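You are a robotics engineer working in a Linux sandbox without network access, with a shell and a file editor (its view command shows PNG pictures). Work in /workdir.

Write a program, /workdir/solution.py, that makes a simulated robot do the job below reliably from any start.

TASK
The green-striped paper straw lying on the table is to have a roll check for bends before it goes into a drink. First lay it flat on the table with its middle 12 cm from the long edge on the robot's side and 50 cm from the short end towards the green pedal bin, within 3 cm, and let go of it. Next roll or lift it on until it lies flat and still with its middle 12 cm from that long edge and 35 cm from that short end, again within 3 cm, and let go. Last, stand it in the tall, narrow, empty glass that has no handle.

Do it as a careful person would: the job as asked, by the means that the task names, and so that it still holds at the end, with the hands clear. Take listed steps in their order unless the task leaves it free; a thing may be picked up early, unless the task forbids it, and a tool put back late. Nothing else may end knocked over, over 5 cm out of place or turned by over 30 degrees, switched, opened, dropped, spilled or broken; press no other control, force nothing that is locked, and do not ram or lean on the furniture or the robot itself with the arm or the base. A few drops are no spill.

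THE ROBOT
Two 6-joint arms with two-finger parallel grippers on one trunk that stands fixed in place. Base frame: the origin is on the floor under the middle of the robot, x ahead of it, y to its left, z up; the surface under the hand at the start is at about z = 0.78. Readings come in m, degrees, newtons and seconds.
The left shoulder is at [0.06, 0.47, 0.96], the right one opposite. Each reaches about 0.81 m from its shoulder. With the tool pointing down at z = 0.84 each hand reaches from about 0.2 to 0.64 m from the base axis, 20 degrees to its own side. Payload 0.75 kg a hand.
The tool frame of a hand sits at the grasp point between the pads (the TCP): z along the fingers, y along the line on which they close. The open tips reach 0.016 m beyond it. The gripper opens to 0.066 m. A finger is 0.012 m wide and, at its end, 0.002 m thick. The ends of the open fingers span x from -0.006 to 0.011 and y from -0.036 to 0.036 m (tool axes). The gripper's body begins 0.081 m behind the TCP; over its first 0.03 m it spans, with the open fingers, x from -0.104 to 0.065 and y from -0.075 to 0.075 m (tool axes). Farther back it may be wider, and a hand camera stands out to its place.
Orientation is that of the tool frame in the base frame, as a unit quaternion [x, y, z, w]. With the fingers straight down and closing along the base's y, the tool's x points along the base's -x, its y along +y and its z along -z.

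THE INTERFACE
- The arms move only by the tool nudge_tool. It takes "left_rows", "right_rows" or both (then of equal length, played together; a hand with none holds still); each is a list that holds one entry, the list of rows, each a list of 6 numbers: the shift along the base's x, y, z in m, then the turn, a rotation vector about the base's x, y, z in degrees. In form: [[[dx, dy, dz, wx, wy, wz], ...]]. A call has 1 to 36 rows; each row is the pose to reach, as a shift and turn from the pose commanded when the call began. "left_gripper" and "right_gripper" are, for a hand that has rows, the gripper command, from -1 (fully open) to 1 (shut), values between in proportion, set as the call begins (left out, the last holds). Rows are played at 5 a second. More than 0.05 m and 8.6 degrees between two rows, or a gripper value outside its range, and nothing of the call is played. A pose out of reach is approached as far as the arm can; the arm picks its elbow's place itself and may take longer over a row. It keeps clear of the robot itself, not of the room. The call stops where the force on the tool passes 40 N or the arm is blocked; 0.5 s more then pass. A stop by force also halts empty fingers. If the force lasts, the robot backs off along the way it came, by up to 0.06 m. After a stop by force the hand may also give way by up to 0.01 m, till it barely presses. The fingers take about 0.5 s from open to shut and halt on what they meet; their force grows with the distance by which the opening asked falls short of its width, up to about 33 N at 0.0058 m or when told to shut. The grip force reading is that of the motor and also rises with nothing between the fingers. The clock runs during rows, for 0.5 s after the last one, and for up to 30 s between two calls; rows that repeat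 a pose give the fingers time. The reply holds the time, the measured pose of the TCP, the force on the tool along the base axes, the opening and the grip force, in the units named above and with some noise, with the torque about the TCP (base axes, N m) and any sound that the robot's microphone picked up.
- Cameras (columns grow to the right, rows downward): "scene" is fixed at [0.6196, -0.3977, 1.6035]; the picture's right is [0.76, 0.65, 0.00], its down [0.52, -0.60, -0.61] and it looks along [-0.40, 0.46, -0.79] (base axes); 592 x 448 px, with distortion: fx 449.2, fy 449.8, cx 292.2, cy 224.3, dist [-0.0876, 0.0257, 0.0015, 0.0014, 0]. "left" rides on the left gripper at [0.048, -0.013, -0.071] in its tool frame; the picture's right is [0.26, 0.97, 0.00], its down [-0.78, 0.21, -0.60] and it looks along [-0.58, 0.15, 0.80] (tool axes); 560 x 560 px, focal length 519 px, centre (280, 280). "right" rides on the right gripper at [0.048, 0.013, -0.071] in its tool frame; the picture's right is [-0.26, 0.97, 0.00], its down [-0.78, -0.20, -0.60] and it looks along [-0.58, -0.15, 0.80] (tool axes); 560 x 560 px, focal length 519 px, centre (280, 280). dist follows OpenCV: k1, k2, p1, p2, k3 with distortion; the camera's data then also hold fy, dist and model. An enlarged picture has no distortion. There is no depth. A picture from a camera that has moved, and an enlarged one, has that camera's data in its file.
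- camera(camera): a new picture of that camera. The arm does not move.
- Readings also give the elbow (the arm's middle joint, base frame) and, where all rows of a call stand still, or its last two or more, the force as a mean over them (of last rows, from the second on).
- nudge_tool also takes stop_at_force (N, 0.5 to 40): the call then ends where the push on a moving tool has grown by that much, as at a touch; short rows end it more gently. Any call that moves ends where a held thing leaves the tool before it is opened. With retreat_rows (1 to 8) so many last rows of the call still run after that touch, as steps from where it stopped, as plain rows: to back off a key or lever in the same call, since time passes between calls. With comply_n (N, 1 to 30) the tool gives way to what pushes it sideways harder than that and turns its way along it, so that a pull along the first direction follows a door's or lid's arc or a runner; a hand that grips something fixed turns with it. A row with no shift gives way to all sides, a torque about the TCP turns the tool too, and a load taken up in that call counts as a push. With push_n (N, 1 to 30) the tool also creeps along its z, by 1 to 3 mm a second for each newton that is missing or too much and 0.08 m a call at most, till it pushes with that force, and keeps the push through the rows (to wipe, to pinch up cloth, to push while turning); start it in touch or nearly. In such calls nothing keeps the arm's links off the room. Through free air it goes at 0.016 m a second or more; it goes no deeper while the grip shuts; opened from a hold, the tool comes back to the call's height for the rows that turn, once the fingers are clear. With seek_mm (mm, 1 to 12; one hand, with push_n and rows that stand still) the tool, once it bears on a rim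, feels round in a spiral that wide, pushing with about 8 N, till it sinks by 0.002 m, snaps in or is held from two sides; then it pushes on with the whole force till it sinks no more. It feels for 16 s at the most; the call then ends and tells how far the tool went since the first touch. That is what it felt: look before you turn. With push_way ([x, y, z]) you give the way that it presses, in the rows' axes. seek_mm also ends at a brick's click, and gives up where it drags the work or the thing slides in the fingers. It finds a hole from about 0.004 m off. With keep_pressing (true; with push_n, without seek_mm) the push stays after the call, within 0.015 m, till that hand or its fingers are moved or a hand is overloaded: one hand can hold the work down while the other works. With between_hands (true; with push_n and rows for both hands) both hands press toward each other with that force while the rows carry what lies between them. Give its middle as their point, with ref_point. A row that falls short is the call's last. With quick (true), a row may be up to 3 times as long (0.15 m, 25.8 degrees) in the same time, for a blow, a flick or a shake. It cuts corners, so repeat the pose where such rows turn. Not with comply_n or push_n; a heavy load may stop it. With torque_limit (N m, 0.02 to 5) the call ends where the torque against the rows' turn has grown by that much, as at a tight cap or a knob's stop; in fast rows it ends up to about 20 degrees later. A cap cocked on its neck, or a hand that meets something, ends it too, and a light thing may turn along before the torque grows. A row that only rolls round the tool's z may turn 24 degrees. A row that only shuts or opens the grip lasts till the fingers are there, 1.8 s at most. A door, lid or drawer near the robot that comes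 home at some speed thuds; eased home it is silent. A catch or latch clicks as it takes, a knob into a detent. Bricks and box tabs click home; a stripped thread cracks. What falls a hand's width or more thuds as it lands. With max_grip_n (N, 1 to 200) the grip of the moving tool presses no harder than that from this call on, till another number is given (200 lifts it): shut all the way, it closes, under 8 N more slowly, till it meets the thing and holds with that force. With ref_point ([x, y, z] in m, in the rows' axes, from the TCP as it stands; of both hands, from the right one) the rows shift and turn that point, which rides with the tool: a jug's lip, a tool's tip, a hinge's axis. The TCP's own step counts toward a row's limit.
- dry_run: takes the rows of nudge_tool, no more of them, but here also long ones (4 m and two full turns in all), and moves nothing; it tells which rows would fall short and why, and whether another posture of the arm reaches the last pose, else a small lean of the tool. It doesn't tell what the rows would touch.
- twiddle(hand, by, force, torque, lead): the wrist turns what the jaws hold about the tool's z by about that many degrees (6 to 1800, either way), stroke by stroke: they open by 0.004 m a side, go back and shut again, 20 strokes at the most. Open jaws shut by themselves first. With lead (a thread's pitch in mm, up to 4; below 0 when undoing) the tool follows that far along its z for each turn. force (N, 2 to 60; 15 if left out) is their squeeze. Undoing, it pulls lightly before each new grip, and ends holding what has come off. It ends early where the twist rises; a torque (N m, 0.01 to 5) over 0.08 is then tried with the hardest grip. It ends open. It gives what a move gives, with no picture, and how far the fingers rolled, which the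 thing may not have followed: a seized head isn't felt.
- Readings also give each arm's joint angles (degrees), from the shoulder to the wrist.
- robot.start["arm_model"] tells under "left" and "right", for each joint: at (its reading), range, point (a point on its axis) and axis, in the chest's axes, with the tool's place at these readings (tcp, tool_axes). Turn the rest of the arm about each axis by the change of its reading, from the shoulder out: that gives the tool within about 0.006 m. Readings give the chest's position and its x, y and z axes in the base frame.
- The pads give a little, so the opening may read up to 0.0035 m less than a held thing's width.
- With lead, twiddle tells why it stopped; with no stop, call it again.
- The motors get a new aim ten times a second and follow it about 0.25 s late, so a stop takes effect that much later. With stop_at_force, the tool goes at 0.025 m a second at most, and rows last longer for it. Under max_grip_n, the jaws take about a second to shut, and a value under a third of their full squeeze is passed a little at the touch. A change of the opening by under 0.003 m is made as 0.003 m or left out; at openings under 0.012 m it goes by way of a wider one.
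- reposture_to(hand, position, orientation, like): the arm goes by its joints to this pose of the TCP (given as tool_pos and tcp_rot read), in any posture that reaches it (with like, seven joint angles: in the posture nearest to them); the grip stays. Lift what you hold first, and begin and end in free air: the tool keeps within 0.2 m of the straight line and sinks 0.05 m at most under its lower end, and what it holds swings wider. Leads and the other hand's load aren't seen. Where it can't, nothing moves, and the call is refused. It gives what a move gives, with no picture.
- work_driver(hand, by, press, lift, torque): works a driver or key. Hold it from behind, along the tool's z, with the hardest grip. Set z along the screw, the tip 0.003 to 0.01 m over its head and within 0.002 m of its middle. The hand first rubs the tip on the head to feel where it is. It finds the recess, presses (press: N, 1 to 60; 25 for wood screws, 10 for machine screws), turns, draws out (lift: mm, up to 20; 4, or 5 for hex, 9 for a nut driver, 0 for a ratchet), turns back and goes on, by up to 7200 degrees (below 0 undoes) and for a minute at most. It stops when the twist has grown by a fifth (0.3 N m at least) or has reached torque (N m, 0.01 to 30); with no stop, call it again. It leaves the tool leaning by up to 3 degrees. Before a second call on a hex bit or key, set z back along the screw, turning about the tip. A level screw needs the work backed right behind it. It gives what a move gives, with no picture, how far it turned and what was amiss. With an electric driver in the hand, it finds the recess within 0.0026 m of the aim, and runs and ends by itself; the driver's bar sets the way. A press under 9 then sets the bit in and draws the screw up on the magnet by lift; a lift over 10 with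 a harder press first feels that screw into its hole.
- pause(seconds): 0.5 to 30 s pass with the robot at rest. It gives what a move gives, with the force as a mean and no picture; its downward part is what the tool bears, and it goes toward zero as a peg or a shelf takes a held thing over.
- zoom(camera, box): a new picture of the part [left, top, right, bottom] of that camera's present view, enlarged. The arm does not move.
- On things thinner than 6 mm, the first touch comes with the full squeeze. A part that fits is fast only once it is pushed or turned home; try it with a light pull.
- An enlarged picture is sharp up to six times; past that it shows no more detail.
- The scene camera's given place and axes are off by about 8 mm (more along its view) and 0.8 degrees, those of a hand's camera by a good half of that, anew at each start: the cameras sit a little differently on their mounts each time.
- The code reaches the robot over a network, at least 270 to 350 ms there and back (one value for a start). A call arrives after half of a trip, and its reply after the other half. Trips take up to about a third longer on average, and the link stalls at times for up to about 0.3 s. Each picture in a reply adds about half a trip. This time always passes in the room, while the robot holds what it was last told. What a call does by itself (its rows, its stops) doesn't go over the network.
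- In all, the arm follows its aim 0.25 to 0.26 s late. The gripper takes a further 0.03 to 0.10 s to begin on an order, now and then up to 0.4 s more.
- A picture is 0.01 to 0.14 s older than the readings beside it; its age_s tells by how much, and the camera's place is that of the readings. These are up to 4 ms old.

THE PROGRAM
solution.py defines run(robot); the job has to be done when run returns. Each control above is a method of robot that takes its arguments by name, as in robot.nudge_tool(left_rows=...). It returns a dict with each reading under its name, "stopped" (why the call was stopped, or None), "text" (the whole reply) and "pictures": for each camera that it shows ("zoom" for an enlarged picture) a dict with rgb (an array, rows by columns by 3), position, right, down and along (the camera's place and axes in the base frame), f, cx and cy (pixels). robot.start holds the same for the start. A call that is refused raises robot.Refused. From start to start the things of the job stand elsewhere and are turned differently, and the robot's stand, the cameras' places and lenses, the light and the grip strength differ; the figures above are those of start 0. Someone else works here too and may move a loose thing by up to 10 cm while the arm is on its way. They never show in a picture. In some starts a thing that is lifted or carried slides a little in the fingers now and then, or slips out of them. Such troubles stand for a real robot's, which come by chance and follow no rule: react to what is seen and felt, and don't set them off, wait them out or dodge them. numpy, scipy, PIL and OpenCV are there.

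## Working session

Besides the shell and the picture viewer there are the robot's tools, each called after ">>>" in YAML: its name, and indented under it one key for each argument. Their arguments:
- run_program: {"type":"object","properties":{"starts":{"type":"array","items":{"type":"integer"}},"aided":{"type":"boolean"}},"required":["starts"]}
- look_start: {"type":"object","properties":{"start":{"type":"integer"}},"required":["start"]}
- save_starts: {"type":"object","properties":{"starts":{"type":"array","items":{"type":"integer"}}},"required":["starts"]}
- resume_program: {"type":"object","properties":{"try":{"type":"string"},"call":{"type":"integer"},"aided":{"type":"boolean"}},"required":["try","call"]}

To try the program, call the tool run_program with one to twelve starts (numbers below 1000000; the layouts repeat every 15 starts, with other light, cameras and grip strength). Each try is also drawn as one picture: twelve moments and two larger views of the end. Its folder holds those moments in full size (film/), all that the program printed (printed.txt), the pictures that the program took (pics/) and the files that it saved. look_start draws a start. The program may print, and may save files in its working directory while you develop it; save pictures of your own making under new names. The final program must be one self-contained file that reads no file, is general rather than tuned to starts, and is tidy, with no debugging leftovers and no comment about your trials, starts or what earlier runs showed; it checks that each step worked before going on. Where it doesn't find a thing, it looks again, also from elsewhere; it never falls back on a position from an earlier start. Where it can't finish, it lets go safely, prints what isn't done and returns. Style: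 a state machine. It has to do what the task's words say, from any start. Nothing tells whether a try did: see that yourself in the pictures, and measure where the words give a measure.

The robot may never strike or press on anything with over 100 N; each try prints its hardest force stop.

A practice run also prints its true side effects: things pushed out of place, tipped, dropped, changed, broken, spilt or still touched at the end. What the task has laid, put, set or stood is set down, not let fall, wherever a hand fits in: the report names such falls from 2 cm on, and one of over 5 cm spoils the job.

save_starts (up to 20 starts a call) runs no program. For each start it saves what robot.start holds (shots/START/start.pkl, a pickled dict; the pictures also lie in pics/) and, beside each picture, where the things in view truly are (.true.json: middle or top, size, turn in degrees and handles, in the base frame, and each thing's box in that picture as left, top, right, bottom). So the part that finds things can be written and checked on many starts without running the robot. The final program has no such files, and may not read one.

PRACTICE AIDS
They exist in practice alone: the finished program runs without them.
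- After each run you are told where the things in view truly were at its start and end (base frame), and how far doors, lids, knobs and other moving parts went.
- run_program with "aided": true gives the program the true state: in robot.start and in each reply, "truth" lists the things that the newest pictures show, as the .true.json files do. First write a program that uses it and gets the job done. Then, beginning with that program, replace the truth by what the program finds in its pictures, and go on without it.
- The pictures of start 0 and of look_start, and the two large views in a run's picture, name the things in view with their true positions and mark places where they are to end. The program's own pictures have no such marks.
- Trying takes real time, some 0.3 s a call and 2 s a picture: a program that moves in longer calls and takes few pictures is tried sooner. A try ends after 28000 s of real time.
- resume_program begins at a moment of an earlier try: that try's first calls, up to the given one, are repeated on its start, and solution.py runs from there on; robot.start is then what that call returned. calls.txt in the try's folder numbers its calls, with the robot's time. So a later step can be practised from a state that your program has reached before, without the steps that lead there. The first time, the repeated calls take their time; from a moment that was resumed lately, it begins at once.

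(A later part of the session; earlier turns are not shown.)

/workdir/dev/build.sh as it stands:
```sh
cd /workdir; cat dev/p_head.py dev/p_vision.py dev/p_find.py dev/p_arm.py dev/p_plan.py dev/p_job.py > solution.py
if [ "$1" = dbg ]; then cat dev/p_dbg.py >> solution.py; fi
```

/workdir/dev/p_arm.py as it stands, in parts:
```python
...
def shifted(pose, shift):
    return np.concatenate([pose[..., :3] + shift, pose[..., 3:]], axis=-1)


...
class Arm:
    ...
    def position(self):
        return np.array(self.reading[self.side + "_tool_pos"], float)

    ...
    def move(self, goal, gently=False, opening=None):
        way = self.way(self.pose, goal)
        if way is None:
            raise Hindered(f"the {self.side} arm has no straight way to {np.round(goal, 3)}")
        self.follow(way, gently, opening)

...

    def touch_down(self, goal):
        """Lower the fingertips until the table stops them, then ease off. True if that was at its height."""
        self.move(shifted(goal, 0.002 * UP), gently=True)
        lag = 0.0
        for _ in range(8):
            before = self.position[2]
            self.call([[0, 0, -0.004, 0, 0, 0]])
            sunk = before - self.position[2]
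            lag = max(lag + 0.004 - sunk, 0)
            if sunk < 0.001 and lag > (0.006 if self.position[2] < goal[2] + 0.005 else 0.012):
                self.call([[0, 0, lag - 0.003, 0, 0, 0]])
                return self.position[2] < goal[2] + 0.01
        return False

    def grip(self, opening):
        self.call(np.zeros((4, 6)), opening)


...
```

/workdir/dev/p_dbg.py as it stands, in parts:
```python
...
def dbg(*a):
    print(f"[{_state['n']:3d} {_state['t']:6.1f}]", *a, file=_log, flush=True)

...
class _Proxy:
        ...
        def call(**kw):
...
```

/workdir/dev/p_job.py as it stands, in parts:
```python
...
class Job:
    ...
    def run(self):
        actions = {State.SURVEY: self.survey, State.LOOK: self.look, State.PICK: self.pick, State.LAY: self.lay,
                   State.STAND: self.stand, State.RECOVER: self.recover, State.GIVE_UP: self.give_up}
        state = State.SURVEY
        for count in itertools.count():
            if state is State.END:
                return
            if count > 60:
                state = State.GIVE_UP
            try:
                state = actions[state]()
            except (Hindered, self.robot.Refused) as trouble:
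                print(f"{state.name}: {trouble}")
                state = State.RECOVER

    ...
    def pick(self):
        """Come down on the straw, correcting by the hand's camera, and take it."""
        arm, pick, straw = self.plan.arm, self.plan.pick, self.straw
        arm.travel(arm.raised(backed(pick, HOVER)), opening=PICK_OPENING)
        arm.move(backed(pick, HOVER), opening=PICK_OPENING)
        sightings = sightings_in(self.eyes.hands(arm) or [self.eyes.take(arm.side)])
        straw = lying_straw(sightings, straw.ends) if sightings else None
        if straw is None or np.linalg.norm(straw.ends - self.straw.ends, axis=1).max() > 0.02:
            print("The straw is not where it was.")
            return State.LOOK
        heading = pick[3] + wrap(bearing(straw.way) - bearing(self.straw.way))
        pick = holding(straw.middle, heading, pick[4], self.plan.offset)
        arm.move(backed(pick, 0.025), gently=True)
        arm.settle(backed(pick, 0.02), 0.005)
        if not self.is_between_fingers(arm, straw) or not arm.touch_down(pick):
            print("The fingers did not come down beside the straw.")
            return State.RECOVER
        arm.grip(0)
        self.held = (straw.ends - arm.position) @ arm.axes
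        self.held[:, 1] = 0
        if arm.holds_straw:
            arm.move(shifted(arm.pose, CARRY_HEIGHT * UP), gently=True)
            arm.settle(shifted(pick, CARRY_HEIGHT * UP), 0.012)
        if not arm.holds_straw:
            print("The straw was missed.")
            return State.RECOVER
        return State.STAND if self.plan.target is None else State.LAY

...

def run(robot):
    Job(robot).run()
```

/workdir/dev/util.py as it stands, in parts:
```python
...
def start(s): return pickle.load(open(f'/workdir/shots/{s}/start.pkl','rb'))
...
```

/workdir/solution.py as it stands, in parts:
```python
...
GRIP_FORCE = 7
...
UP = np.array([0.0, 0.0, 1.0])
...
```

>>> run_program:
  starts: [1,2,3,4,5,6,7,8]
  aided: true

```text
start 1: the program ran to its end; ended at 709 s after 454 calls; force stops 0; side effects: none; picture: runs/008_start1/film.png
truly, at the start (base frame, m): paper straw middle [0.432, 0.273, 0.783], turned -90.0 degrees; table front strip top [0.375, 0.35, 0.78], turned -90.0 degrees; tall glass middle [0.36, -0.192, 0.855], turned 126.0 degrees; artificial flower bunch middle [0.644, 0.157, 0.877], turned -90.0 degrees
truly, at the end (base frame, m): paper straw middle [0.432, 0.273, 0.783], turned -90.0 degrees; table front strip top [0.375, 0.35, 0.78], turned -90.0 degrees; tall glass top [0.36, -0.192, 0.794], turned 126.0 degrees; clear plastic tub middle [0.65, 0.35, 0.812], turned -88.0 degrees; coconut jelly middle [0.649, 0.35, 0.79]; woven flower basket middle [0.657, 0.165, 0.826], turned -90.0 degrees; artificial flower bunch middle [0.644, 0.157, 0.877], turned -90.0 degrees; tall glass middle [0.36, -0.192, 0.855], turned 126.0 degrees; dial middle [0.59, -0.366, 0.828], turned to 0.0 degrees (shut 0.0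, open 355.0); kitchen timer middle [0.59, -0.366, 0.797], turned -90.0 degrees; spoon middle [0.62, -0.096, 0.789], turned -4.0 degrees
truly, parts that move: dial turns from 0 (shut) to 355 (open) degrees: 0 at the start, 0 to 0 on the way, 0 at the end
The straw was missed.
The straw was missed.
The straw was missed.
The straw was missed.
The straw was missed.
The straw was missed.
The straw was missed.
The straw was missed.
The straw was missed.
The straw was missed.
The straw was missed.
The straw was missed.
The straw was missed.
The straw was missed.
The straw was missed.
The straw was missed.
The straw was missed.
The straw was missed.
The straw was missed.
The straw was missed.
Not done: lay the straw 50 cm from the short end; lay the straw 35 cm from the short end; stand the straw in the glass

start 2: the program ran to its end; ended at 574 s after 386 calls; force stops 0; side effects: straws straw3 broken; picture: runs/008_start2/film.png
truly, at the start (base frame, m): paper straw middle [0.373, 0.083, 0.783], turned -90.0 degrees; tall glass middle [0.393, -0.282, 0.855], turned -74.0 degrees; artificial flower bunch middle [0.594, 0.057, 0.877], turned -90.0 degrees; woven flower basket middle [0.607, 0.065, 0.826], turned -90.0 degrees; clear plastic tub middle [0.6, 0.25, 0.812], turned -88.0 degrees; spoon middle [0.6, -0.17, 0.789], turned -4.0 degrees; coconut jelly middle [0.599, 0.25, 0.79]; teaspoon middle [0.57, -0.34, 0.787], turned 5.0 degrees; dial middle [0.57, -0.44, 0.828], turned to 0.0 degrees (shut 0.0, open 355.0); serving spoon middle [0.63, -0.235, 0.791], turned 3.0 degrees; bar spoon middle [0.64, -0.295, 0.784], turned -2.0 degrees
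truly, at the end (base frame, m): paper straw middle [0.324, -0.162, 0.783], turned -89.0 degrees; table front strip top [0.325, 0.25, 0.78], turned -90.0 degrees; tall glass middle [0.393, -0.282, 0.855], turned -74.0 degrees; dial middle [0.57, -0.44, 0.828], turned to 0.0 degrees (shut 0.0, open 355.0); kitchen timer middle [0.57, -0.44, 0.797], turned -90.0 degrees; glass mug middle [0.562, 0.682, 0.846], turned 110.0 degrees; teaspoon middle [0.57, -0.34, 0.787], turned 5.0 degrees
truly, parts that move: dial turns from 0 (shut) to 355 (open) degrees: 0 at the start, 0 to 0 on the way, 0 at the end
The straw was missed.
Done: the straw lies 12.2 cm from the edge, 49.7 cm from the end.
The straw was missed.
The straw was missed.
Done: the straw lies 12.4 cm from the edge, 35.1 cm from the end.
The straw is not where it was.
The straw is not where it was.
The straw is not where it was.
The straw is not where it was.
The straw is not where it was.
The straw is not where it was.
The straw is not where it was.
The straw is not where it was.
The straw is not where it was.
The straw is not where it was.
The straw is not where it was.
The straw is not where it was.
The straw is not where it was.
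The straw is not where it was.
The straw is not where it was.
The straw is not where it was.
The straw is not where it was.
The straw is not where it was.
The straw is not where it was.
The straw is not where it was.
The straw is not where it was.
The straw is not where it was.
Not done: stand the straw in the glass

start 3: the program ran to its end; ended at 198 s after 126 calls; force stops 0; side effects: straws straw3 broken; picture: runs/008_start3/film.png
truly, at the start (base frame, m): paper straw middle [0.451, 0.21, 0.783], turned -90.0 degrees; table front strip top [0.375, 0.35, 0.78], turned -90.0 degrees; tall glass middle [0.453, -0.167, 0.855], turned -106.0 degrees; artificial flower bunch middle [0.644, 0.158, 0.877], turned -90.0 degrees; woven flower basket middle [0.657, 0.165, 0.826], turned -90.0 degrees; clear plastic tub middle [0.65, 0.35, 0.812], turned -88.0 degrees; coconut jelly middle [0.649, 0.35, 0.79]; teaspoon middle [0.619, -0.24, 0.787], turned 5.0 degrees; spoon middle [0.649, -0.07, 0.789], turned -4.0 degrees; dial middle [0.619, -0.34, 0.828], turned to 0.0 degrees (shut 0.0, open 355.0); kitchen timer middle [0.619, -0.34, 0.797], turned -90.0 degrees; serving spoon middle [0.679, -0.135, 0.791], turned 3.0 degrees; bar spoon middle [0.689, -0.195, 0.784], turned -2.0 degrees
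truly, at the end (base frame, m): paper straw middle [0.444, -0.181, 0.89], turned 44.0 degrees; table front strip top [0.375, 0.35, 0.78], turned -90.0 degrees; tall glass top [0.453, -0.167, 0.794], turned -106.0 degrees; tall glass middle [0.453, -0.167, 0.855], turned -106.0 degrees; dial middle [0.619, -0.34, 0.828], turned to 0.0 degrees (shut 0.0, open 355.0)
truly, parts that move: dial turns from 0 (shut) to 355 (open) degrees: 0 at the start, 0 to 0 on the way, 0 at the end
Done: the straw lies 12.0 cm from the edge, 49.9 cm from the end.
Done: the straw lies 12.0 cm from the edge, 35.1 cm from the end.
Done: the straw stands in the glass.

start 4: the program ran to its end; ended at 842 s after 520 calls; force stops 0; side effects: straws straw3 broken; picture: runs/008_start4/film.png
truly, at the start (base frame, m): paper straw middle [0.298, 0.106, 0.783], turned -90.0 degrees; tall glass middle [0.372, -0.247, 0.855], turned 100.0 degrees; artificial flower bunch middle [0.594, 0.108, 0.877], turned -90.0 degrees; woven flower basket middle [0.607, 0.115, 0.826], turned -90.0 degrees; clear plastic tub middle [0.6, 0.3, 0.812], turned -88.0 degrees; coconut jelly middle [0.599, 0.3, 0.79]; teaspoon middle [0.54, -0.32, 0.787], turned 5.0 degrees; dial middle [0.54, -0.42, 0.828], turned to 0.0 degrees (shut 0.0, open 355.0); spoon middle [0.57, -0.15, 0.789], turned -4.0 degrees
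truly, at the end (base frame, m): paper straw middle [0.357, -0.126, 0.783], turned -136.0 degrees; table front strip top [0.325, 0.3, 0.78], turned -90.0 degrees; tall glass middle [0.372, -0.247, 0.855], turned 100.0 degrees; spoon middle [0.57, -0.15, 0.789], turned -4.0 degrees; serving spoon middle [0.6, -0.215, 0.791], turned 3.0 degrees; artificial flower bunch middle [0.594, 0.108, 0.877], turned -90.0 degrees; woven flower basket middle [0.607, 0.115, 0.826], turned -90.0 degrees; teaspoon middle [0.54, -0.32, 0.787], turned 5.0 degrees; bar spoon middle [0.61, -0.275, 0.784], turned -2.0 degrees; ice cube middle [0.722, -0.104, 0.796], turned 143.0 degrees; ice cube middle [0.722, -0.145, 0.796], turned -145.0 degrees; ice cube middle [0.75, -0.125, 0.796], turned -73.0 degrees; glass ice bowl middle [0.75, -0.125, 0.798], turned -90.0 degrees; ice cube middle [0.761, -0.092, 0.796], turned 71.0 degrees; ice cube middle [0.76, -0.158, 0.796], turned -73.0 degrees; dial middle [0.54, -0.42, 0.828], turned to 0.0 degrees (shut 0.0, open 355.0)
truly, parts that move: dial turns from 0 (shut) to 355 (open) degrees: 0 at the start, 0 to 0 on the way, 0 at the end
Done: the straw lies 12.2 cm from the edge, 49.6 cm from the end.
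Done: the straw lies 12.3 cm from the edge, 34.5 cm from the end.
The straw was missed.
The straw was missed.
The straw was missed.
The straw was missed.
The straw was missed.
The straw was missed.
The straw was missed.
The straw was missed.
The straw was missed.
The straw was missed.
The straw was missed.
The straw was missed.
The straw was missed.
The straw was missed.
The straw was missed.
The straw was missed.
The straw was missed.
The straw was missed.
Not done: stand the straw in the glass

start 5: the program ran to its end; ended at 823 s after 475 calls; force stops 0; side effects: none; picture: runs/008_start5/film.png
truly, at the start (base frame, m): paper straw middle [0.438, 0.217, 0.783], turned -90.0 degrees; table front strip top [0.425, 0.35, 0.78], turned -90.0 degrees; tall glass top [0.496, -0.122, 0.794], turned -129.0 degrees; tall glass middle [0.496, -0.122, 0.855], turned -129.0 degrees; artificial flower bunch middle [0.694, 0.157, 0.877], turned -90.0 degrees; woven flower basket middle [0.707, 0.165, 0.826], turned -90.0 degrees; clear plastic tub middle [0.7, 0.35, 0.812], turned -88.0 degrees; coconut jelly middle [0.699, 0.35, 0.79]
truly, at the end (base frame, m): paper straw middle [0.42, 0.094, 0.783], turned -117.0 degrees; table front strip top [0.425, 0.35, 0.78], turned -90.0 degrees; tall glass top [0.496, -0.122, 0.794], turned -129.0 degrees; tall glass middle [0.496, -0.122, 0.855], turned -129.0 degrees; woven flower basket middle [0.707, 0.165, 0.826], turned -90.0 degrees; artificial flower bunch middle [0.694, 0.157, 0.877], turned -90.0 degrees; clear plastic tub middle [0.7, 0.35, 0.812], turned -88.0 degrees; coconut jelly middle [0.699, 0.35, 0.79]; spoon middle [0.67, -0.109, 0.789], turned -4.0 degrees; ice cube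 middle [0.822, -0.063, 0.796], turned 143.0 degrees; dial middle [0.64, -0.379, 0.828], turned to 0.0 degrees (shut 0.0, open 355.0); serving spoon middle [0.7, -0.174, 0.791], turned 3.0 degrees
truly, parts that move: dial turns from 0 (shut) to 355 (open) degrees: 0 at the start, 0 to 0 on the way, 0 at the end
The straw was missed.
The straw was missed.
The straw was missed.
The straw was missed.
The straw was missed.
The straw was missed.
The straw was missed.
The straw was missed.
The straw was missed.
The straw was missed.
The straw was missed.
The straw was missed.
The straw was missed.
The straw was missed.
The straw was missed.
The straw was missed.
The straw was missed.
The straw was missed.
The straw was missed.
Not done: lay the straw 50 cm from the short end; lay the straw 35 cm from the short end; stand the straw in the glass

start 6: the program ran to its end; ended at 806 s after 505 calls; force stops 0; side effects: straws straw3 broken; picture: runs/008_start6/film.png
truly, at the start (base frame, m): paper straw middle [0.516, 0.046, 0.783], turned -90.0 degrees; table front strip top [0.425, 0.3, 0.78], turned -90.0 degrees; tall glass middle [0.417, -0.204, 0.855], turned 27.0 degrees; dial middle [0.64, -0.361, 0.828], turned to 0.0 degrees (shut 0.0, open 355.0); kitchen timer middle [0.64, -0.361, 0.797], turned -90.0 degrees; teaspoon middle [0.64, -0.261, 0.787], turned 5.0 degrees; artificial flower bunch middle [0.694, 0.108, 0.877], turned -90.0 degrees
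truly, at the end (base frame, m): paper straw middle [0.453, -0.024, 0.783], turned 164.0 degrees; table front strip top [0.425, 0.3, 0.78], turned -90.0 degrees; tall glass top [0.417, -0.204, 0.794], turned 27.0 degrees; tall glass middle [0.417, -0.204, 0.855], turned 27.0 degrees; dial middle [0.64, -0.361, 0.828], turned to 0.0 degrees (shut 0.0, open 355.0)
truly, parts that move: dial turns from 0 (shut) to 355 (open) degrees: 0 at the start, 0 to 0 on the way, 0 at the end
Done: the straw lies 11.8 cm from the edge, 49.7 cm from the end.
The straw is not where it was.
The straw was missed.
The straw was missed.
The straw was missed.
The straw was missed.
The straw was missed.
The straw was missed.
The straw was missed.
The straw was missed.
The straw was missed.
The straw was missed.
The straw was missed.
The straw was missed.
The straw was missed.
The straw was missed.
The straw was missed.
The straw was missed.
The straw was missed.
Not done: lay the straw 35 cm from the short end; stand the straw in the glass

start 7: the program ran to its end; ended at 464 s after 283 calls; force stops 0; side effects: straws straw3 broken; picture: runs/008_start7/film.png
truly, at the start (base frame, m): paper straw middle [0.414, 0.243, 0.783], turned -90.0 degrees; table front strip top [0.375, 0.35, 0.78], turned -90.0 degrees; tall glass middle [0.406, -0.189, 0.855], turned 159.0 degrees; artificial flower bunch middle [0.644, 0.157, 0.877], turned -90.0 degrees; woven flower basket middle [0.657, 0.165, 0.826], turned -90.0 degrees; clear plastic tub middle [0.65, 0.35, 0.812], turned -88.0 degrees; coconut jelly middle [0.649, 0.35, 0.79]
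truly, at the end (base frame, m): paper straw middle [0.401, -0.174, 0.89], turned -66.0 degrees; table front strip top [0.375, 0.35, 0.78], turned -90.0 degrees; tall glass top [0.406, -0.189, 0.794], turned 159.0 degrees; tall glass middle [0.406, -0.189, 0.855], turned 159.0 degrees; dial middle [0.59, -0.292, 0.828], turned to 0.0 degrees (shut 0.0, open 355.0); kitchen timer middle [0.59, -0.292, 0.797], turned -90.0 degrees
truly, parts that move: dial turns from 0 (shut) to 355 (open) degrees: 0 at the start, 0 to 0 on the way, 0 at the end
The straw was missed.
The straw was missed.
The straw was missed.
Done: the straw lies 11.6 cm from the edge, 49.6 cm from the end.
The straw was missed.
The straw was missed.
The straw was missed.
Done: the straw lies 12.1 cm from the edge, 34.4 cm from the end.
The straw was missed.
Done: the straw stands in the glass.

start 8: the program ran to its end; ended at 820 s after 485 calls; force stops 1, the hardest at 40 N; side effects: straws straw3 broken; picture: runs/008_start8/film.png
truly, at the start (base frame, m): paper straw middle [0.405, 0.245, 0.783], turned -90.0 degrees; table front strip top [0.325, 0.3, 0.78], turned -90.0 degrees; tall glass middle [0.308, -0.174, 0.855], turned 73.0 degrees; teaspoon middle [0.54, -0.258, 0.787], turned 5.0 degrees; dial middle [0.54, -0.358, 0.828], turned to 0.0 degrees (shut 0.0, open 355.0); spoon middle [0.57, -0.088, 0.789], turned -4.0 degrees; kitchen timer middle [0.54, -0.358, 0.797], turned -90.0 degrees; artificial flower bunch middle [0.594, 0.108, 0.877], turned -90.0 degrees; bar spoon middle [0.61, -0.213, 0.784], turned -2.0 degrees; serving spoon middle [0.6, -0.153, 0.791], turned 3.0 degrees; woven flower basket middle [0.607, 0.115, 0.826], turned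 -90.0 degrees
truly, at the end (base frame, m): paper straw middle [0.325, -0.107, 0.782], turned -60.0 degrees; table front strip top [0.325, 0.3, 0.78], turned -90.0 degrees; tall glass middle [0.308, -0.174, 0.855], turned 73.0 degrees; spoon middle [0.57, -0.088, 0.789], turned -4.0 degrees; teaspoon middle [0.54, -0.258, 0.787], turned 5.0 degrees; artificial flower bunch middle [0.594, 0.108, 0.877], turned -90.0 degrees; woven flower basket middle [0.607, 0.115, 0.826], turned -90.0 degrees; serving spoon middle [0.6, -0.153, 0.791], turned 3.0 degrees; bar spoon middle [0.61, -0.213, 0.784], turned -2.0 degrees; dial middle [0.54, -0.358, 0.828], turned to 0.0 degrees (shut 0.0, open 355.0); kitchen timer middle [0.54, -0.358, 0.797], turned -90.0 degrees; ice cube middle [0.722, -0.042, 0.796], turned 143.0 degrees; ice cube middle [0.722, -0.083, 0.796], turned -145.0 degrees; clear plastic tub middle [0.6, 0.3, 0.812], turned -88.0 degrees
truly, parts that move: dial turns from 0 (shut) to 355 (open) degrees: 0 at the start, 0 to 0 on the way, 0 at the end
The straw was missed.
The straw was missed.
The straw was missed.
The straw was missed.
The straw was missed.
The straw was missed.
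The straw was missed.
PICK: stopped in row 1 (left hand): the force on the tool passed its limit at 40 N (the readings are from after the stop); the commanded pose is now the measured one
The straw was missed.
Done: the straw lies 12.6 cm from the edge, 49.4 cm from the end.
The straw was missed.
The straw was missed.
The straw was missed.
Done: the straw lies 12.4 cm from the edge, 34.9 cm from the end.
The straw was missed.
The straw was missed.
The straw was missed.
The straw was missed.
The straw was missed.
The straw was missed.
Not done: stand the straw in the glass
```

```bash
cd /workdir; python dev/summ.py 8 | cut -c1-330; sed -n '/== pick/,/== recover/p' runs/008_start1/dbg.txt | head -22 | cut -c1-200
```

```text
s1 L1: SUR0 LOO15 l/0.0/0 PIC20 "The straw was missed." REC32 LOO36 l/0.0/0 PIC43 "The straw was missed." REC54 LOO58 l/0.0/0 PIC65 "The straw was missed." REC77 LOO81 l/0.0/0 PIC88 "The straw was missed." REC99 LOO103 l/0.0/0 PIC110 "The straw was missed." REC121 LOO125 l/0.0/0 PIC132 "The straw was missed." REC143 LOO147 l/0.0
s2 L2: SUR0 LOO16 l/0.03/10 PIC21 "The straw was missed." REC31 LOO35 l/0.03/10 PIC43 LAY55 (true 11.6,49.5 z0.783 age1) LOO66 "lies 12.2, 49.7" r/-0.03/10 PIC73 "The straw was missed." REC83 LOO87 r/-0.03/10 PIC98 "The straw was missed." REC109 LOO113 r/-0.03/10 PIC124 LAY136 (true 11.9,34.8 z0.783 age1) LOO149 "lies 12.4, 35.1
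s3 L3: SUR0 LOO15 l/-0.03/-10 PIC20 LAY35 (true 11.5,50.1 z0.783 age3) LOO46 "lies 12.0, 49.9" l/0.06/20 PIC54 LAY67 (true 11.8,35.1 z0.783 age1) LOO78 "lies 12.0, 35.1" r/-0.072/0 PIC85 STA100 LOO118 "stands in the glass."
s4 L4: SUR0 LOO15 l/0.0/0 PIC23 LAY35 (true 11.7,49.7 z0.783 age2) LOO46 "lies 12.2, 49.6" l/0.072/10 PIC57 LAY70 (true 11.9,34.7 z0.783 age1) LOO82 "lies 12.3, 34.5" r/-0.072/0 PIC90 "The straw was missed." REC101 LOO105 r/-0.072/0 PIC115 "The straw was missed." REC126 LOO130 r/-0.072/0 PIC141 "The straw was missed." REC153 LOO
s5 L5: SUR0 LOO15 l/-0.03/0 PIC20 "The straw was missed." REC32 LOO36 l/-0.03/0 PIC43 "The straw was missed." REC55 LOO59 l/-0.03/0 PIC66 "The straw was missed." REC77 LOO81 l/-0.03/0 PIC89 "The straw was missed." REC101 LOO105 l/-0.03/0 PIC112 "The straw was missed." REC126 LOO130 l/-0.03/0 PIC137 "The straw was missed." REC148
s6 L6: SUR0 LOO15 l/-0.072/-20 PIC20 LAY33 (true 11.5,50.4 z0.783 age1) LOO44 "lies 11.8, 49.7" r/0.072/10 PIC52 LAY65 (true 12.1,36.1 z0.783 age1) LOO79 r/-0.072/-20 PIC85 "The straw is not where it was." LOO89 r/-0.072/-10 PIC97 "The straw was missed." REC108 LOO112 r/-0.072/-10 PIC120 "The straw was missed." REC134 LOO138 r/-
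s7 L7: SUR0 LOO15 l/0.0/0 PIC20 "The straw was missed." REC30 LOO34 l/0.0/0 PIC41 "The straw was missed." REC52 LOO56 l/0.0/0 PIC63 "The straw was missed." REC75 LOO79 l/0.0/0 PIC86 LAY100 (true 11.1,49.7 z0.782 age1) LOO111 "lies 11.6, 49.6" l/0.072/10 PIC119 "The straw was missed." REC129 LOO133 l/0.072/10 PIC140 "The straw wa
s8 L8: SUR0 LOO15 l/-0.072/-30 PIC20 "The straw was missed." REC30 LOO34 l/-0.072/-30 PIC41 "The straw was missed." REC52 LOO56 l/-0.072/-10 PIC63 "The straw was missed." REC75 LOO79 l/-0.072/-30 PIC86 "The straw was missed." REC97 LOO101 l/-0.072/-10 PIC108 "The straw was missed." REC119 LOO123 l/-0.072/-30 PIC130 "The straw wa
[ 20   31.1] == pick step 0
[ 21   43.8]   l n=7 d=[  0.144  -0.184  -0.061  10.202   3.234 -31.285] g=-0.33333333333333326 -> [0.4284 0.2744 1.0267] h=-90.1 t=0.3 roll=-0.3 w=0.0452 gf=0.0 F=[-15.1, 9.4, -8.3]  
[ 22   45.6]   l n=5 d=[ 0.007 -0.004 -0.161  0.322 -0.326 -0.499] g=-0.33333333333333326 -> [0.4392 0.2681 0.8722] h=-90.6 t=0.2 roll=0.7 w=0.0452 gf=0.1 F=[3.7, -1.6, 5.8]  
[ 23   45.6]    camera {'camera': 'left'}
[ 23   45.6]      straw in left (13, [0, 1], [280.0, -26.0, 179.0, 307.0])
[ 23   45.6]      lying mid [0.4357 0.2709 0.783 ] way [-0.0097 -1.      0.0001] misfit 0.0001 doubt 0.0041
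[ 24   47.8]   l n=3 d=[-0.003  0.    -0.051  0.247  0.728  0.092] g=None -> [0.4362 0.2697 0.821 ] h=-90.6 t=-0.1 roll=0.1 w=0.0452 gf=0.0 F=[4.5, -1.5, 6.7]  
[ 25   48.9]   l n=1 d=[-0.    -0.001 -0.005 -0.081  0.081  0.092] g=None -> [0.4351 0.2677 0.8157] h=-90.8 t=-0.1 roll=0.1 w=0.0452 gf=0.0 F=[4.2, -2.7, 6.0]  
[ 26   48.9]    camera {'camera': 'left'}
[ 26   48.9]      straw in left (14, [0, 1], [322.0, -7.0, 164.0, 434.0])
[ 27   50.5]   l n=1 d=[ 0.001  0.001 -0.018 -0.081  0.081  0.254] g=None -> [0.436  0.2673 0.7976] h=-90.8 t=-0.1 roll=0.2 w=0.0452 gf=0.1 F=[4.4, -2.2, 4.4]  
[ 28   51.6]   l n=1 d=[ 0.     0.    -0.004  0.     0.     0.   ] g=None -> [0.4358 0.2673 0.7955] h=-90.8 t=-0.0 roll=0.3 w=0.0452 gf=0.7 F=[3.3, -1.7, 12.5]  
[ 29   52.6]   l n=1 d=[ 0.     0.    -0.004  0.     0.     0.   ] g=None -> [0.4361 0.2673 0.7954] h=-90.8 t=-0.0 roll=0.3 w=0.0455 gf=1.7 F=[-0.3, 0.6, 18.7]  
[ 30   54.2]   l n=1 d=[ 0.     0.    -0.004  0.     0.     0.   ] g=None -> [0.4356 0.2674 0.7953] h=-90.8 t=0.2 roll=0.1 w=0.0441 gf=4.0 F=[-8.1, 4.8, 24.7]  
[ 31   55.3]   l n=1 d=[0.    0.    0.007 0.    0.    0.   ] g=None -> [0.4352 0.2673 0.7952] h=-90.6 t=0.2 roll=0.0 w=0.0435 gf=1.5 F=[-7.0, 2.8, 13.2]  
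[ 32   61.8]   l n=4 d=[0. 0. 0. 0. 0. 0.] g=1.0 -> [0.4349 0.2672 0.7953] h=-90.6 t=0.1 roll=-0.2 w=0.0418 gf=4.5 F=[-6.6, 3.7, 13.0]  
[ 32   61.8] PRINT The straw was missed.
[ 32   61.8] == recover step 0
[ 43   72.2] == pick step 0
[ 44   78.7]   l n=7 d=[  0.142  -0.179  -0.068   9.874   4.55  -30.587] g=-0.33333333333333326 -> [0.428  0.2726 1.029 ] h=-89.8 t=0.5 roll=-0.2 w=0.0449 gf=0.0 F=[-15.4, 8.6, -9.2]  
[ 45   80.5]   l n=5 d=[ 0.008 -0.002 -0.163  0.485 -0.164 -0.715] g=-0.33333333333333326 -> [0.4382 0.2688 0.8714] h=-90.5 t=0.2 roll=0.4 w=0.0449 gf=0.1 F=[5.0, -2.1, 5.8]  
[ 46   80.5]    camera {'camera': 'left'}
```

```bash
cd /workdir; for s in 3 ; do echo S$s; grep -B2 -A3 "g=1.0" runs/008_start$s/dbg.txt | cut -c1-190; done; for s in 0; do grep "g=1.0" runs/007_start0/dbg.txt | cut -c1-190; done
```

```text
S3
[ 31   54.4]   l n=1 d=[ 0.     0.    -0.004  0.     0.     0.   ] g=None -> [0.4556 0.2435 0.7964] h=-269.7 t=-10.3 roll=-0.5 w=0.0435 gf=0.0 F=[-7.4, 6.0, 20.1]  
[ 32   55.5]   l n=1 d=[0.    0.    0.005 0.    0.    0.   ] g=None -> [0.4556 0.2436 0.7964] h=-269.7 t=-10.3 roll=-0.5 w=0.0435 gf=0.1 F=[-5.4, 3.2, 14.4]  
[ 33   60.1]   l n=4 d=[0. 0. 0. 0. 0. 0.] g=1.0 -> [0.4591 0.2431 0.7962] h=-269.7 t=-10.5 roll=-1.2 w=0.0051 gf=5.8 F=[-2.9, 3.4, 6.7]  
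[ 33   60.1]    TRUTH straw [0.46, 0.21, 0.783] -90.0 23 [0.779, 0.787]
[ 34   61.4]   l n=2 d=[ 0.     0.     0.03  -0.008  1.196 -0.   ] g=None -> [0.4474 0.245  0.802 ] h=-269.8 t=-9.3 roll=3.1 w=0.0048 gf=5.9 F=[-2.5, 1.2, -10.0]  
[ 34   61.4]    TRUTH straw [0.447, 0.212, 0.789] -90.0 27 [0.783, 0.794]
--
[ 63   99.5]   l n=1 d=[ 0.     0.    -0.004  0.     0.     0.   ] g=None -> [0.3869 0.1488 0.7982] h=-105.0 t=20.1 roll=0.0 w=0.0435 gf=0.0 F=[-1.8, 3.8, 19.2]  
[ 64  100.5]   l n=1 d=[0.    0.    0.005 0.    0.    0.   ] g=None -> [0.387  0.1489 0.7982] h=-104.9 t=20.0 roll=-0.0 w=0.0438 gf=0.1 F=[-3.4, 7.2, 16.0]  
[ 65  105.3]   l n=4 d=[0. 0. 0. 0. 0. 0.] g=1.0 -> [0.39   0.1486 0.7976] h=-104.8 t=20.2 roll=0.6 w=0.0048 gf=7.7 F=[3.0, 0.2, 8.6]  
[ 65  105.3]    TRUTH straw [0.374, 0.09, 0.783] -105.0 24 [0.779, 0.787]
[ 66  106.5]   l n=2 d=[ 0.     0.     0.03   0.148  0.564 -0.   ] g=None -> [0.379  0.1551 0.8032] h=-105.3 t=18.7 roll=-3.1 w=0.0048 gf=7.1 F=[-1.6, 1.9, -9.1]  
[ 66  106.5]    TRUTH straw [0.362, 0.097, 0.788] -105.0 28 [0.783, 0.793]
--
[ 96  148.6]   r n=1 d=[ 0.     0.    -0.004  0.     0.     0.   ] g=None -> [ 0.3047 -0.0213  0.7973] h=-197.4 t=-0.2 roll=-1.1 w=0.0426 gf=0.0 F=[0.4, 1.0, 16.1]  
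[ 97  149.6]   r n=1 d=[0.    0.    0.004 0.    0.    0.   ] g=None -> [ 0.3047 -0.0213  0.7973] h=-197.4 t=-0.2 roll=-1.1 w=0.0426 gf=0.1 F=[-1.7, -3.9, 13.1]  
[ 98  156.0]   r n=4 d=[0. 0. 0. 0. 0. 0.] g=1.0 -> [ 0.3049 -0.0196  0.7973] h=-197.4 t=-0.2 roll=-1.4 w=0.0033 gf=7.6 F=[-1.7, -2.8, 8.6]  
[ 98  156.0]    TRUTH straw [0.377, -0.045, 0.783] -14.0 23 [0.779, 0.787]
[ 99  157.2]   r n=2 d=[ 0.     0.     0.03  -1.364  0.427 -0.   ] g=None -> [ 0.3011 -0.0271  0.8059] h=-197.5 t=0.5 roll=2.3 w=0.0036 gf=7.8 F=[-4.8, -7.2, -6.1]  
[ 99  157.2]    TRUTH straw [0.372, -0.053, 0.791] -14.0 26 [0.785, 0.796]
[ 31   58.4]   l n=4 d=[0. 0. 0. 0. 0. 0.] g=1.0 -> [0.4441 0.1932 0.7954] h=-90.6 t=30.5 roll=0.3 w=0.0048 gf=7.2 F=[-9.7, 4.0, 6.0]  
[ 61  101.2]   l n=4 d=[0. 0. 0. 0. 0. 0.] g=1.0 -> [0.3389 0.1488 0.7935] h=76.2 t=-20.0 roll=0.2 w=0.0051 gf=5.5 F=[-8.6, 7.1, 7.2]  
[ 93  146.5]   r n=4 d=[0. 0. 0. 0. 0. 0.] g=1.0 -> [ 0.3522 -0.0061  0.7975] h=60.9 t=-0.1 roll=0.7 w=0.0045 gf=8.0 F=[-13.2, -16.3, 8.5]  
```

```bash
cd /workdir; for s in 1 2 3 4 5 6 7 8; do echo -n "S$s: "; grep "g=1.0" runs/008_start$s/dbg.txt | sed 's/.*\] *\([lr]\) n=.* w=\([0-9.]*\) gf=\([0-9.]*\).*/\1 \2@\3/' | tr '\n' ' '; echo; done; cat runs/008_start3/calls.txt | sed -n '96,101p' | cut -c1-300; ls runs/008_start3; grep -il "broken" -r runs/008_start3 | head
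```

```text
S1: l 0.0418@4.5 l 0.0435@6.7 l 0.0365@6.3 l 0.0412@5.0 l 0.0441@4.9 l 0.0426@7.0 l 0.0423@6.0 l 0.0418@6.0 l 0.0418@6.7 l 0.0429@5.5 l 0.0418@6.7 l 0.0415@5.6 l 0.0371@7.9 l 0.0374@7.1 l 0.0412@4.9 l 0.0391@4.6 l 0.0391@6.8 l 0.0397@5.1 l 0.0432@5.4 l 0.042@5.8 
S2: l 0.0389@4.8 l 0.0029@7.2 r 0.0025@8.3 r 0.0025@8.4 r 0.0029@5.4 
S3: l 0.0051@5.8 l 0.0048@7.7 r 0.0033@7.6 
S4: l 0.0029@7.5 l 0.0029@8.5 r 0.0019@8.2 r 0.0348@3.9 r 0.0019@8.4 r 0.0024@6.0 r 0.0271@4.7 r 0.0022@8.7 r 0.0019@18.6 r 0.0019@15.1 r 0.0022@8.4 r 0.0019@11.5 r 0.0019@8.9 r 0.0022@8.8 r 0.0019@8.2 r 0.0125@3.9 r 0.0305@4.8 r 0.0019@8.4 r 0.0019@8.8 r 0.0432@4.6 
S5: l 0.04@6.3 l 0.0422@6.0 l 0.0374@5.9 l 0.0396@5.7 l 0.0437@6.0 l 0.0392@4.2 l 0.04@4.9 l 0.04@6.1 l 0.0418@4.8 l 0.0314@4.5 l 0.0422@6.2 l 0.0422@6.3 l 0.0403@6.2 l 0.0425@5.7 l 0.0381@6.5 l 0.03@4.1 l 0.0414@5.2 l 0.0396@5.0 l 0.0411@4.5 l 0.0041@7.8 
S6: l 0.0047@8.4 r 0.0029@6.6 r 0.002@7.8 r 0.0085@4.7 r 0.0023@6.3 r 0.002@14.1 r 0.002@7.9 r 0.0416@5.2 r 0.0016@19.7 r 0.0022@8.2 r 0.0022@8.8 r 0.0018@12.9 r 0.0022@8.8 r 0.002@8.3 r 0.002@8.3 r 0.002@8.0 r 0.0349@4.4 r 0.0164@1.7 r 0.0018@16.4 
S7: l 0.0401@4.4 l 0.0348@4.9 l 0.033@5.7 l 0.0049@9.5 l 0.0173@4.4 l 0.0274@4.7 l 0.0197@5.3 l 0.0044@8.4 r 0.019@4.9 r 0.0041@6.6 
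S8: l 0.0435@4.9 l 0.0456@4.7 l 0.0394@4.6 l 0.0249@5.0 l 0.0402@4.7 l 0.0449@5.1 l 0.042@5.3 l 0.04@3.9 l 0.0036@21.0 l 0.0345@4.4 l 0.012@3.4 l 0.0252@4.0 l 0.0033@6.0 r 0.0364@4.2 r 0.0368@4.0 r 0.0389@5.2 r 0.0286@4.5 r 0.0362@4.9 r 0.0389@4.3 
96 148.6 s nudge_tool
97 149.6 s nudge_tool
98 156.0 s nudge_tool
99 157.2 s nudge_tool
100 158.4 s nudge_tool
101 166.5 s nudge_tool
calls.txt
dbg.txt
film
film.png
pics
printed.txt
solution.py
```

```bash
cd /workdir; python - <<'EOF'
s=open('dev/p_arm.py').read()
a=s.index('    def touch_down('); b=s.index('    def grip(')
s=s[:a]+'''    def touch_down(self, goal):
        """Come straight down until the table stops the fingertips. True if that was at its height."""
        self.move(shifted(goal, 0.008 * UP), gently=True)
        return self.creep(2) and self.position[2] < goal[2] + 0.006

    def creep(self, stalls):
        """Sink by millimetres until so many steps on end have got nowhere, so that the touch is light."""
        stalled = 0
        for _ in range(25):
            before = self.position[2]
            self.call([[0, 0, -0.001, 0, 0, 0]])
            stalled = stalled + 1 if before - self.position[2] < 0.0003 else 0
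            if stalled == stalls:
                return True
        return False

'''+s[b:]
open('dev/p_arm.py','w').write(s)
s=open('dev/p_job.py').read()
s=s.replace("        arm.grip(0)\n","        arm.grip(0.016)\n        arm.creep(1)\n        arm.grip(0)\n")
s=s.replace("if count > 60:","if count > 16:")
open('dev/p_job.py','w').write(s)
s=open('dev/p_dbg.py').read()
s=s.replace("def run(robot):\n","def run(robot):\n    global GRIP_FORCE\n    GRIP_FORCE = 2 + int(abs(robot.start['left_tool_pos'][0]) * 1e4 + .5) % 3\n    dbg('PRINT grip', GRIP_FORCE)\n")
open('dev/p_dbg.py','w').write(s)
EOF
sh dev/build.sh dbg; grep -n "fingers did not\|not where" solution.py | head -3; sed -n '/== pick step 2/,/== look/p' runs/008_start2/dbg.txt | head -12 | cut -c1-200;  grep -m1 -B3 "== pick step 2" runs/008_start2/dbg.txt | cut -c1-250
```

```text
988:            print("The glass is not where it was.")
1074:            print("The straw is not where it was.")
1081:            print("The fingers did not come down beside the straw.")
[156  244.2] == pick step 2
[157  251.0]   r n=11 d=[  0.026   0.362  -0.064 -20.058   6.072  30.223] g=-0.33333333333333326 -> [ 0.31   -0.0902  1.0295] h=-269.7 t=-9.4 roll=-0.5 w=0.0437 gf=0.2 F=[-10.5, -18.8, -9.0]  
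[158  252.9]   r n=5 d=[ 0.017  0.018 -0.165 -0.589  0.461  0.215] g=-0.33333333333333326 -> [ 0.329  -0.0708  0.87  ] h=-268.8 t=-9.7 roll=-0.3 w=0.0437 gf=0.1 F=[1.8, 4.2, 5.4]  
[159  252.9]    camera {'camera': 'right'}
[159  252.9]      straw in right None
[159  252.9] PRINT The straw is not where it was.
[159  252.9] == look step 2
[167  263.0] == pick step 2
[168  266.2]   r n=11 d=[  0.028   0.363  -0.052 -20.219   4.925  30.313] g=-0.33333333333333326 -> [ 0.312  -0.0909  1.0244] h=-269.5 t=-10.5 roll=-0.4 w=0.0449 gf=0.1 F=[-10.7, -18.6, -7.8]  
[169  268.0]   r n=5 d=[ 0.015  0.019 -0.16   0.468  0.363 -0.034] g=-0.33333333333333326 -> [ 0.3271 -0.0698  0.8692] h=-269.1 t=-9.9 roll=-0.2 w=0.0449 gf=0.0 F=[2.8, 3.8, 4.2]  
[170  268.0]    camera {'camera': 'right'}
[170  268.0]      straw in right None
[156  244.2] -- explain [('right', 9, [1, 0]), ('scene', 21, [1, 1])] mid [ 0.3275 -0.1607  0.783 ] way [ 0.0087 -1.      0.0001] misfit 0.0008 doubt 0.0022 cpu 0.0
[156  244.2] PRINT Done: the straw lies 12.4 cm from the edge, 35.1 cm from the end.
[156  244.2] -- plan right off -0.072 pick [  0.3268  -0.084    0.7953  90.4999 -10.    ] end [  0.3994  -0.2966   1.1502 105.      80.    ] target None rim [ 0.3962 -0.2846  0.9295] marks [ 0.324 -0.012  0.783] [ 0.324 -0.162  0.783] cpu 0.2
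[156  244.2] == pick step 2
```

>>> run_program:
  starts: [1,3,4,5,7,8]
  aided: true

```text
start 1: the program ran to its end; ended at 278 s after 170 calls; force stops 0; side effects: none; picture: runs/009_start1/film.png
truly, at the start (base frame, m): paper straw middle [0.432, 0.273, 0.783], turned -90.0 degrees; table front strip top [0.375, 0.35, 0.78], turned -90.0 degrees; tall glass middle [0.36, -0.192, 0.855], turned 126.0 degrees; artificial flower bunch middle [0.644, 0.157, 0.877], turned -90.0 degrees
truly, at the end (base frame, m): paper straw middle [0.432, 0.273, 0.783], turned -90.0 degrees; table front strip top [0.375, 0.35, 0.78], turned -90.0 degrees; tall glass top [0.36, -0.192, 0.794], turned 126.0 degrees; tall glass middle [0.36, -0.192, 0.855], turned 126.0 degrees; dial middle [0.59, -0.366, 0.828], turned to 0.0 degrees (shut 0.0, open 355.0); kitchen timer middle [0.59, -0.366, 0.797], turned -90.0 degrees
truly, parts that move: dial turns from 0 (shut) to 355 (open) degrees: 0 at the start, 0 to 0 on the way, 0 at the end
The straw was missed.
The straw was missed.
The straw was missed.
The straw was missed.
The straw was missed.
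Not done: lay the straw 50 cm from the short end; lay the straw 35 cm from the short end; stand the straw in the glass

start 3: the program ran to its end; ended at 232 s after 152 calls; force stops 0; side effects: straws straw3 broken; picture: runs/009_start3/film.png
truly, at the start (base frame, m): paper straw middle [0.451, 0.21, 0.783], turned -90.0 degrees; table front strip top [0.375, 0.35, 0.78], turned -90.0 degrees; tall glass middle [0.453, -0.167, 0.855], turned -106.0 degrees; artificial flower bunch middle [0.644, 0.158, 0.877], turned -90.0 degrees; woven flower basket middle [0.657, 0.165, 0.826], turned -90.0 degrees; clear plastic tub middle [0.65, 0.35, 0.812], turned -88.0 degrees; coconut jelly middle [0.649, 0.35, 0.79]; teaspoon middle [0.619, -0.24, 0.787], turned 5.0 degrees; spoon middle [0.649, -0.07, 0.789], turned -4.0 degrees; dial middle [0.619, -0.34, 0.828], turned to 0.0 degrees (shut 0.0, open 355.0); kitchen timer middle [0.619, -0.34, 0.797], turned -90.0 degrees; serving spoon middle [0.679, -0.135, 0.791], turned 3.0 degrees; bar spoon middle [0.689, -0.195, 0.784], turned -2.0 degrees
truly, at the end (base frame, m): paper straw middle [0.359, -0.023, 0.783], turned -16.0 degrees; table front strip top [0.375, 0.35, 0.78], turned -90.0 degrees; tall glass top [0.453, -0.167, 0.794], turned -106.0 degrees; tall glass middle [0.453, -0.167, 0.855], turned -106.0 degrees; dial middle [0.619, -0.34, 0.828], turned to 0.0 degrees (shut 0.0, open 355.0); kitchen timer middle [0.619, -0.34, 0.797], turned -90.0 degrees
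truly, parts that move: dial turns from 0 (shut) to 355 (open) degrees: 0 at the start, 0 to 0 on the way, 0 at the end
Done: the straw lies 11.9 cm from the edge, 50.3 cm from the end.
The straw was missed.
LAY: something is in the way under the straw
The straw is not where it was.
The fingers did not come down beside the straw.
Not done: lay the straw 35 cm from the short end; stand the straw in the glass

start 4: the program ran to its end; ended at 300 s after 173 calls; force stops 0; side effects: none; picture: runs/009_start4/film.png
truly, at the start (base frame, m): paper straw middle [0.298, 0.106, 0.783], turned -90.0 degrees; tall glass middle [0.372, -0.247, 0.855], turned 100.0 degrees; artificial flower bunch middle [0.594, 0.108, 0.877], turned -90.0 degrees; woven flower basket middle [0.607, 0.115, 0.826], turned -90.0 degrees; clear plastic tub middle [0.6, 0.3, 0.812], turned -88.0 degrees; coconut jelly middle [0.599, 0.3, 0.79]; teaspoon middle [0.54, -0.32, 0.787], turned 5.0 degrees; dial middle [0.54, -0.42, 0.828], turned to 0.0 degrees (shut 0.0, open 355.0); spoon middle [0.57, -0.15, 0.789], turned -4.0 degrees
truly, at the end (base frame, m): paper straw middle [0.298, 0.106, 0.783], turned -90.0 degrees; table front strip top [0.325, 0.3, 0.78], turned -90.0 degrees; tall glass top [0.372, -0.247, 0.794], turned 100.0 degrees; tall glass middle [0.372, -0.247, 0.855], turned 100.0 degrees; dial middle [0.54, -0.42, 0.828], turned to 0.0 degrees (shut 0.0, open 355.0); kitchen timer middle [0.54, -0.42, 0.797], turned -90.0 degrees; teaspoon middle [0.54, -0.32, 0.787], turned 5.0 degrees
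truly, parts that move: dial turns from 0 (shut) to 355 (open) degrees: 0 at the start, 0 to 0 on the way, 0 at the end
The straw was missed.
The straw was missed.
The straw was missed.
The straw was missed.
The straw was missed.
Not done: lay the straw 50 cm from the short end; lay the straw 35 cm from the short end; stand the straw in the glass

start 5: the program ran to its end; ended at 269 s after 177 calls; force stops 0; side effects: straws straw3 broken; picture: runs/009_start5/film.png
truly, at the start (base frame, m): paper straw middle [0.438, 0.217, 0.783], turned -90.0 degrees; table front strip top [0.425, 0.35, 0.78], turned -90.0 degrees; tall glass top [0.496, -0.122, 0.794], turned -129.0 degrees; tall glass middle [0.496, -0.122, 0.855], turned -129.0 degrees; artificial flower bunch middle [0.694, 0.157, 0.877], turned -90.0 degrees; woven flower basket middle [0.707, 0.165, 0.826], turned -90.0 degrees; clear plastic tub middle [0.7, 0.35, 0.812], turned -88.0 degrees; coconut jelly middle [0.699, 0.35, 0.79]
truly, at the end (base frame, m): paper straw middle [0.444, 0.082, 0.781], turned -125.0 degrees; table front strip top [0.425, 0.35, 0.78], turned -90.0 degrees; tall glass top [0.496, -0.122, 0.794], turned -129.0 degrees; dial middle [0.64, -0.379, 0.828], turned to 0.0 degrees (shut 0.0, open 355.0)
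truly, parts that move: dial turns from 0 (shut) to 355 (open) degrees: 0 at the start, 0 to 0 on the way, 0 at the end
The straw was missed.
Done: the straw lies 11.9 cm from the edge, 49.9 cm from the end.
The fingers did not come down beside the straw.
The straw was missed.
The straw was missed.
Not done: lay the straw 35 cm from the short end; stand the straw in the glass

start 7: the program ran to its end; ended at 295 s after 184 calls; force stops 0; side effects: straws straw3 broken; picture: runs/009_start7/film.png
truly, at the start (base frame, m): paper straw middle [0.414, 0.243, 0.783], turned -90.0 degrees; table front strip top [0.375, 0.35, 0.78], turned -90.0 degrees; tall glass middle [0.406, -0.189, 0.855], turned 159.0 degrees; artificial flower bunch middle [0.644, 0.157, 0.877], turned -90.0 degrees; woven flower basket middle [0.657, 0.165, 0.826], turned -90.0 degrees; clear plastic tub middle [0.65, 0.35, 0.812], turned -88.0 degrees; coconut jelly middle [0.649, 0.35, 0.79]
truly, at the end (base frame, m): paper straw middle [0.37, -0.059, 0.783], turned -30.0 degrees; table front strip top [0.375, 0.35, 0.78], turned -90.0 degrees; tall glass top [0.406, -0.189, 0.794], turned 159.0 degrees; tall glass middle [0.406, -0.189, 0.855], turned 159.0 degrees; dial middle [0.59, -0.292, 0.828], turned to 0.0 degrees (shut 0.0, open 355.0); kitchen timer middle [0.59, -0.292, 0.797], turned -90.0 degrees
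truly, parts that move: dial turns from 0 (shut) to 355 (open) degrees: 0 at the start, 0 to 0 on the way, 0 at the end
The straw was missed.
The straw was missed.
Done: the straw lies 12.0 cm from the edge, 49.8 cm from the end.
The straw was missed.
Done: the straw lies 12.0 cm from the edge, 35.0 cm from the end.
Not done: stand the straw in the glass

start 8: the program ran to its end; ended at 267 s after 153 calls; force stops 0; side effects: none; picture: runs/009_start8/film.png
truly, at the start (base frame, m): paper straw middle [0.405, 0.245, 0.783], turned -90.0 degrees; table front strip top [0.325, 0.3, 0.78], turned -90.0 degrees; tall glass middle [0.308, -0.174, 0.855], turned 73.0 degrees; teaspoon middle [0.54, -0.258, 0.787], turned 5.0 degrees; dial middle [0.54, -0.358, 0.828], turned to 0.0 degrees (shut 0.0, open 355.0); spoon middle [0.57, -0.088, 0.789], turned -4.0 degrees; kitchen timer middle [0.54, -0.358, 0.797], turned -90.0 degrees; artificial flower bunch middle [0.594, 0.108, 0.877], turned -90.0 degrees; bar spoon middle [0.61, -0.213, 0.784], turned -2.0 degrees; serving spoon middle [0.6, -0.153, 0.791], turned 3.0 degrees; woven flower basket middle [0.607, 0.115, 0.826], turned -90.0 degrees
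truly, at the end (base frame, m): paper straw middle [0.405, 0.245, 0.783], turned -90.0 degrees; table front strip top [0.325, 0.3, 0.78], turned -90.0 degrees; tall glass middle [0.308, -0.174, 0.855], turned 73.0 degrees; dial middle [0.54, -0.358, 0.828], turned to 0.0 degrees (shut 0.0, open 355.0); kitchen timer middle [0.54, -0.358, 0.797], turned -90.0 degrees; clear plastic tub middle [0.6, 0.3, 0.812], turned -88.0 degrees
truly, parts that move: dial turns from 0 (shut) to 355 (open) degrees: 0 at the start, 0 to 0 on the way, 0 at the end
The straw was missed.
The straw was missed.
The straw was missed.
The straw was missed.
The straw was missed.
Not done: lay the straw 50 cm from the short end; lay the straw 35 cm from the short end; stand the straw in the glass
```

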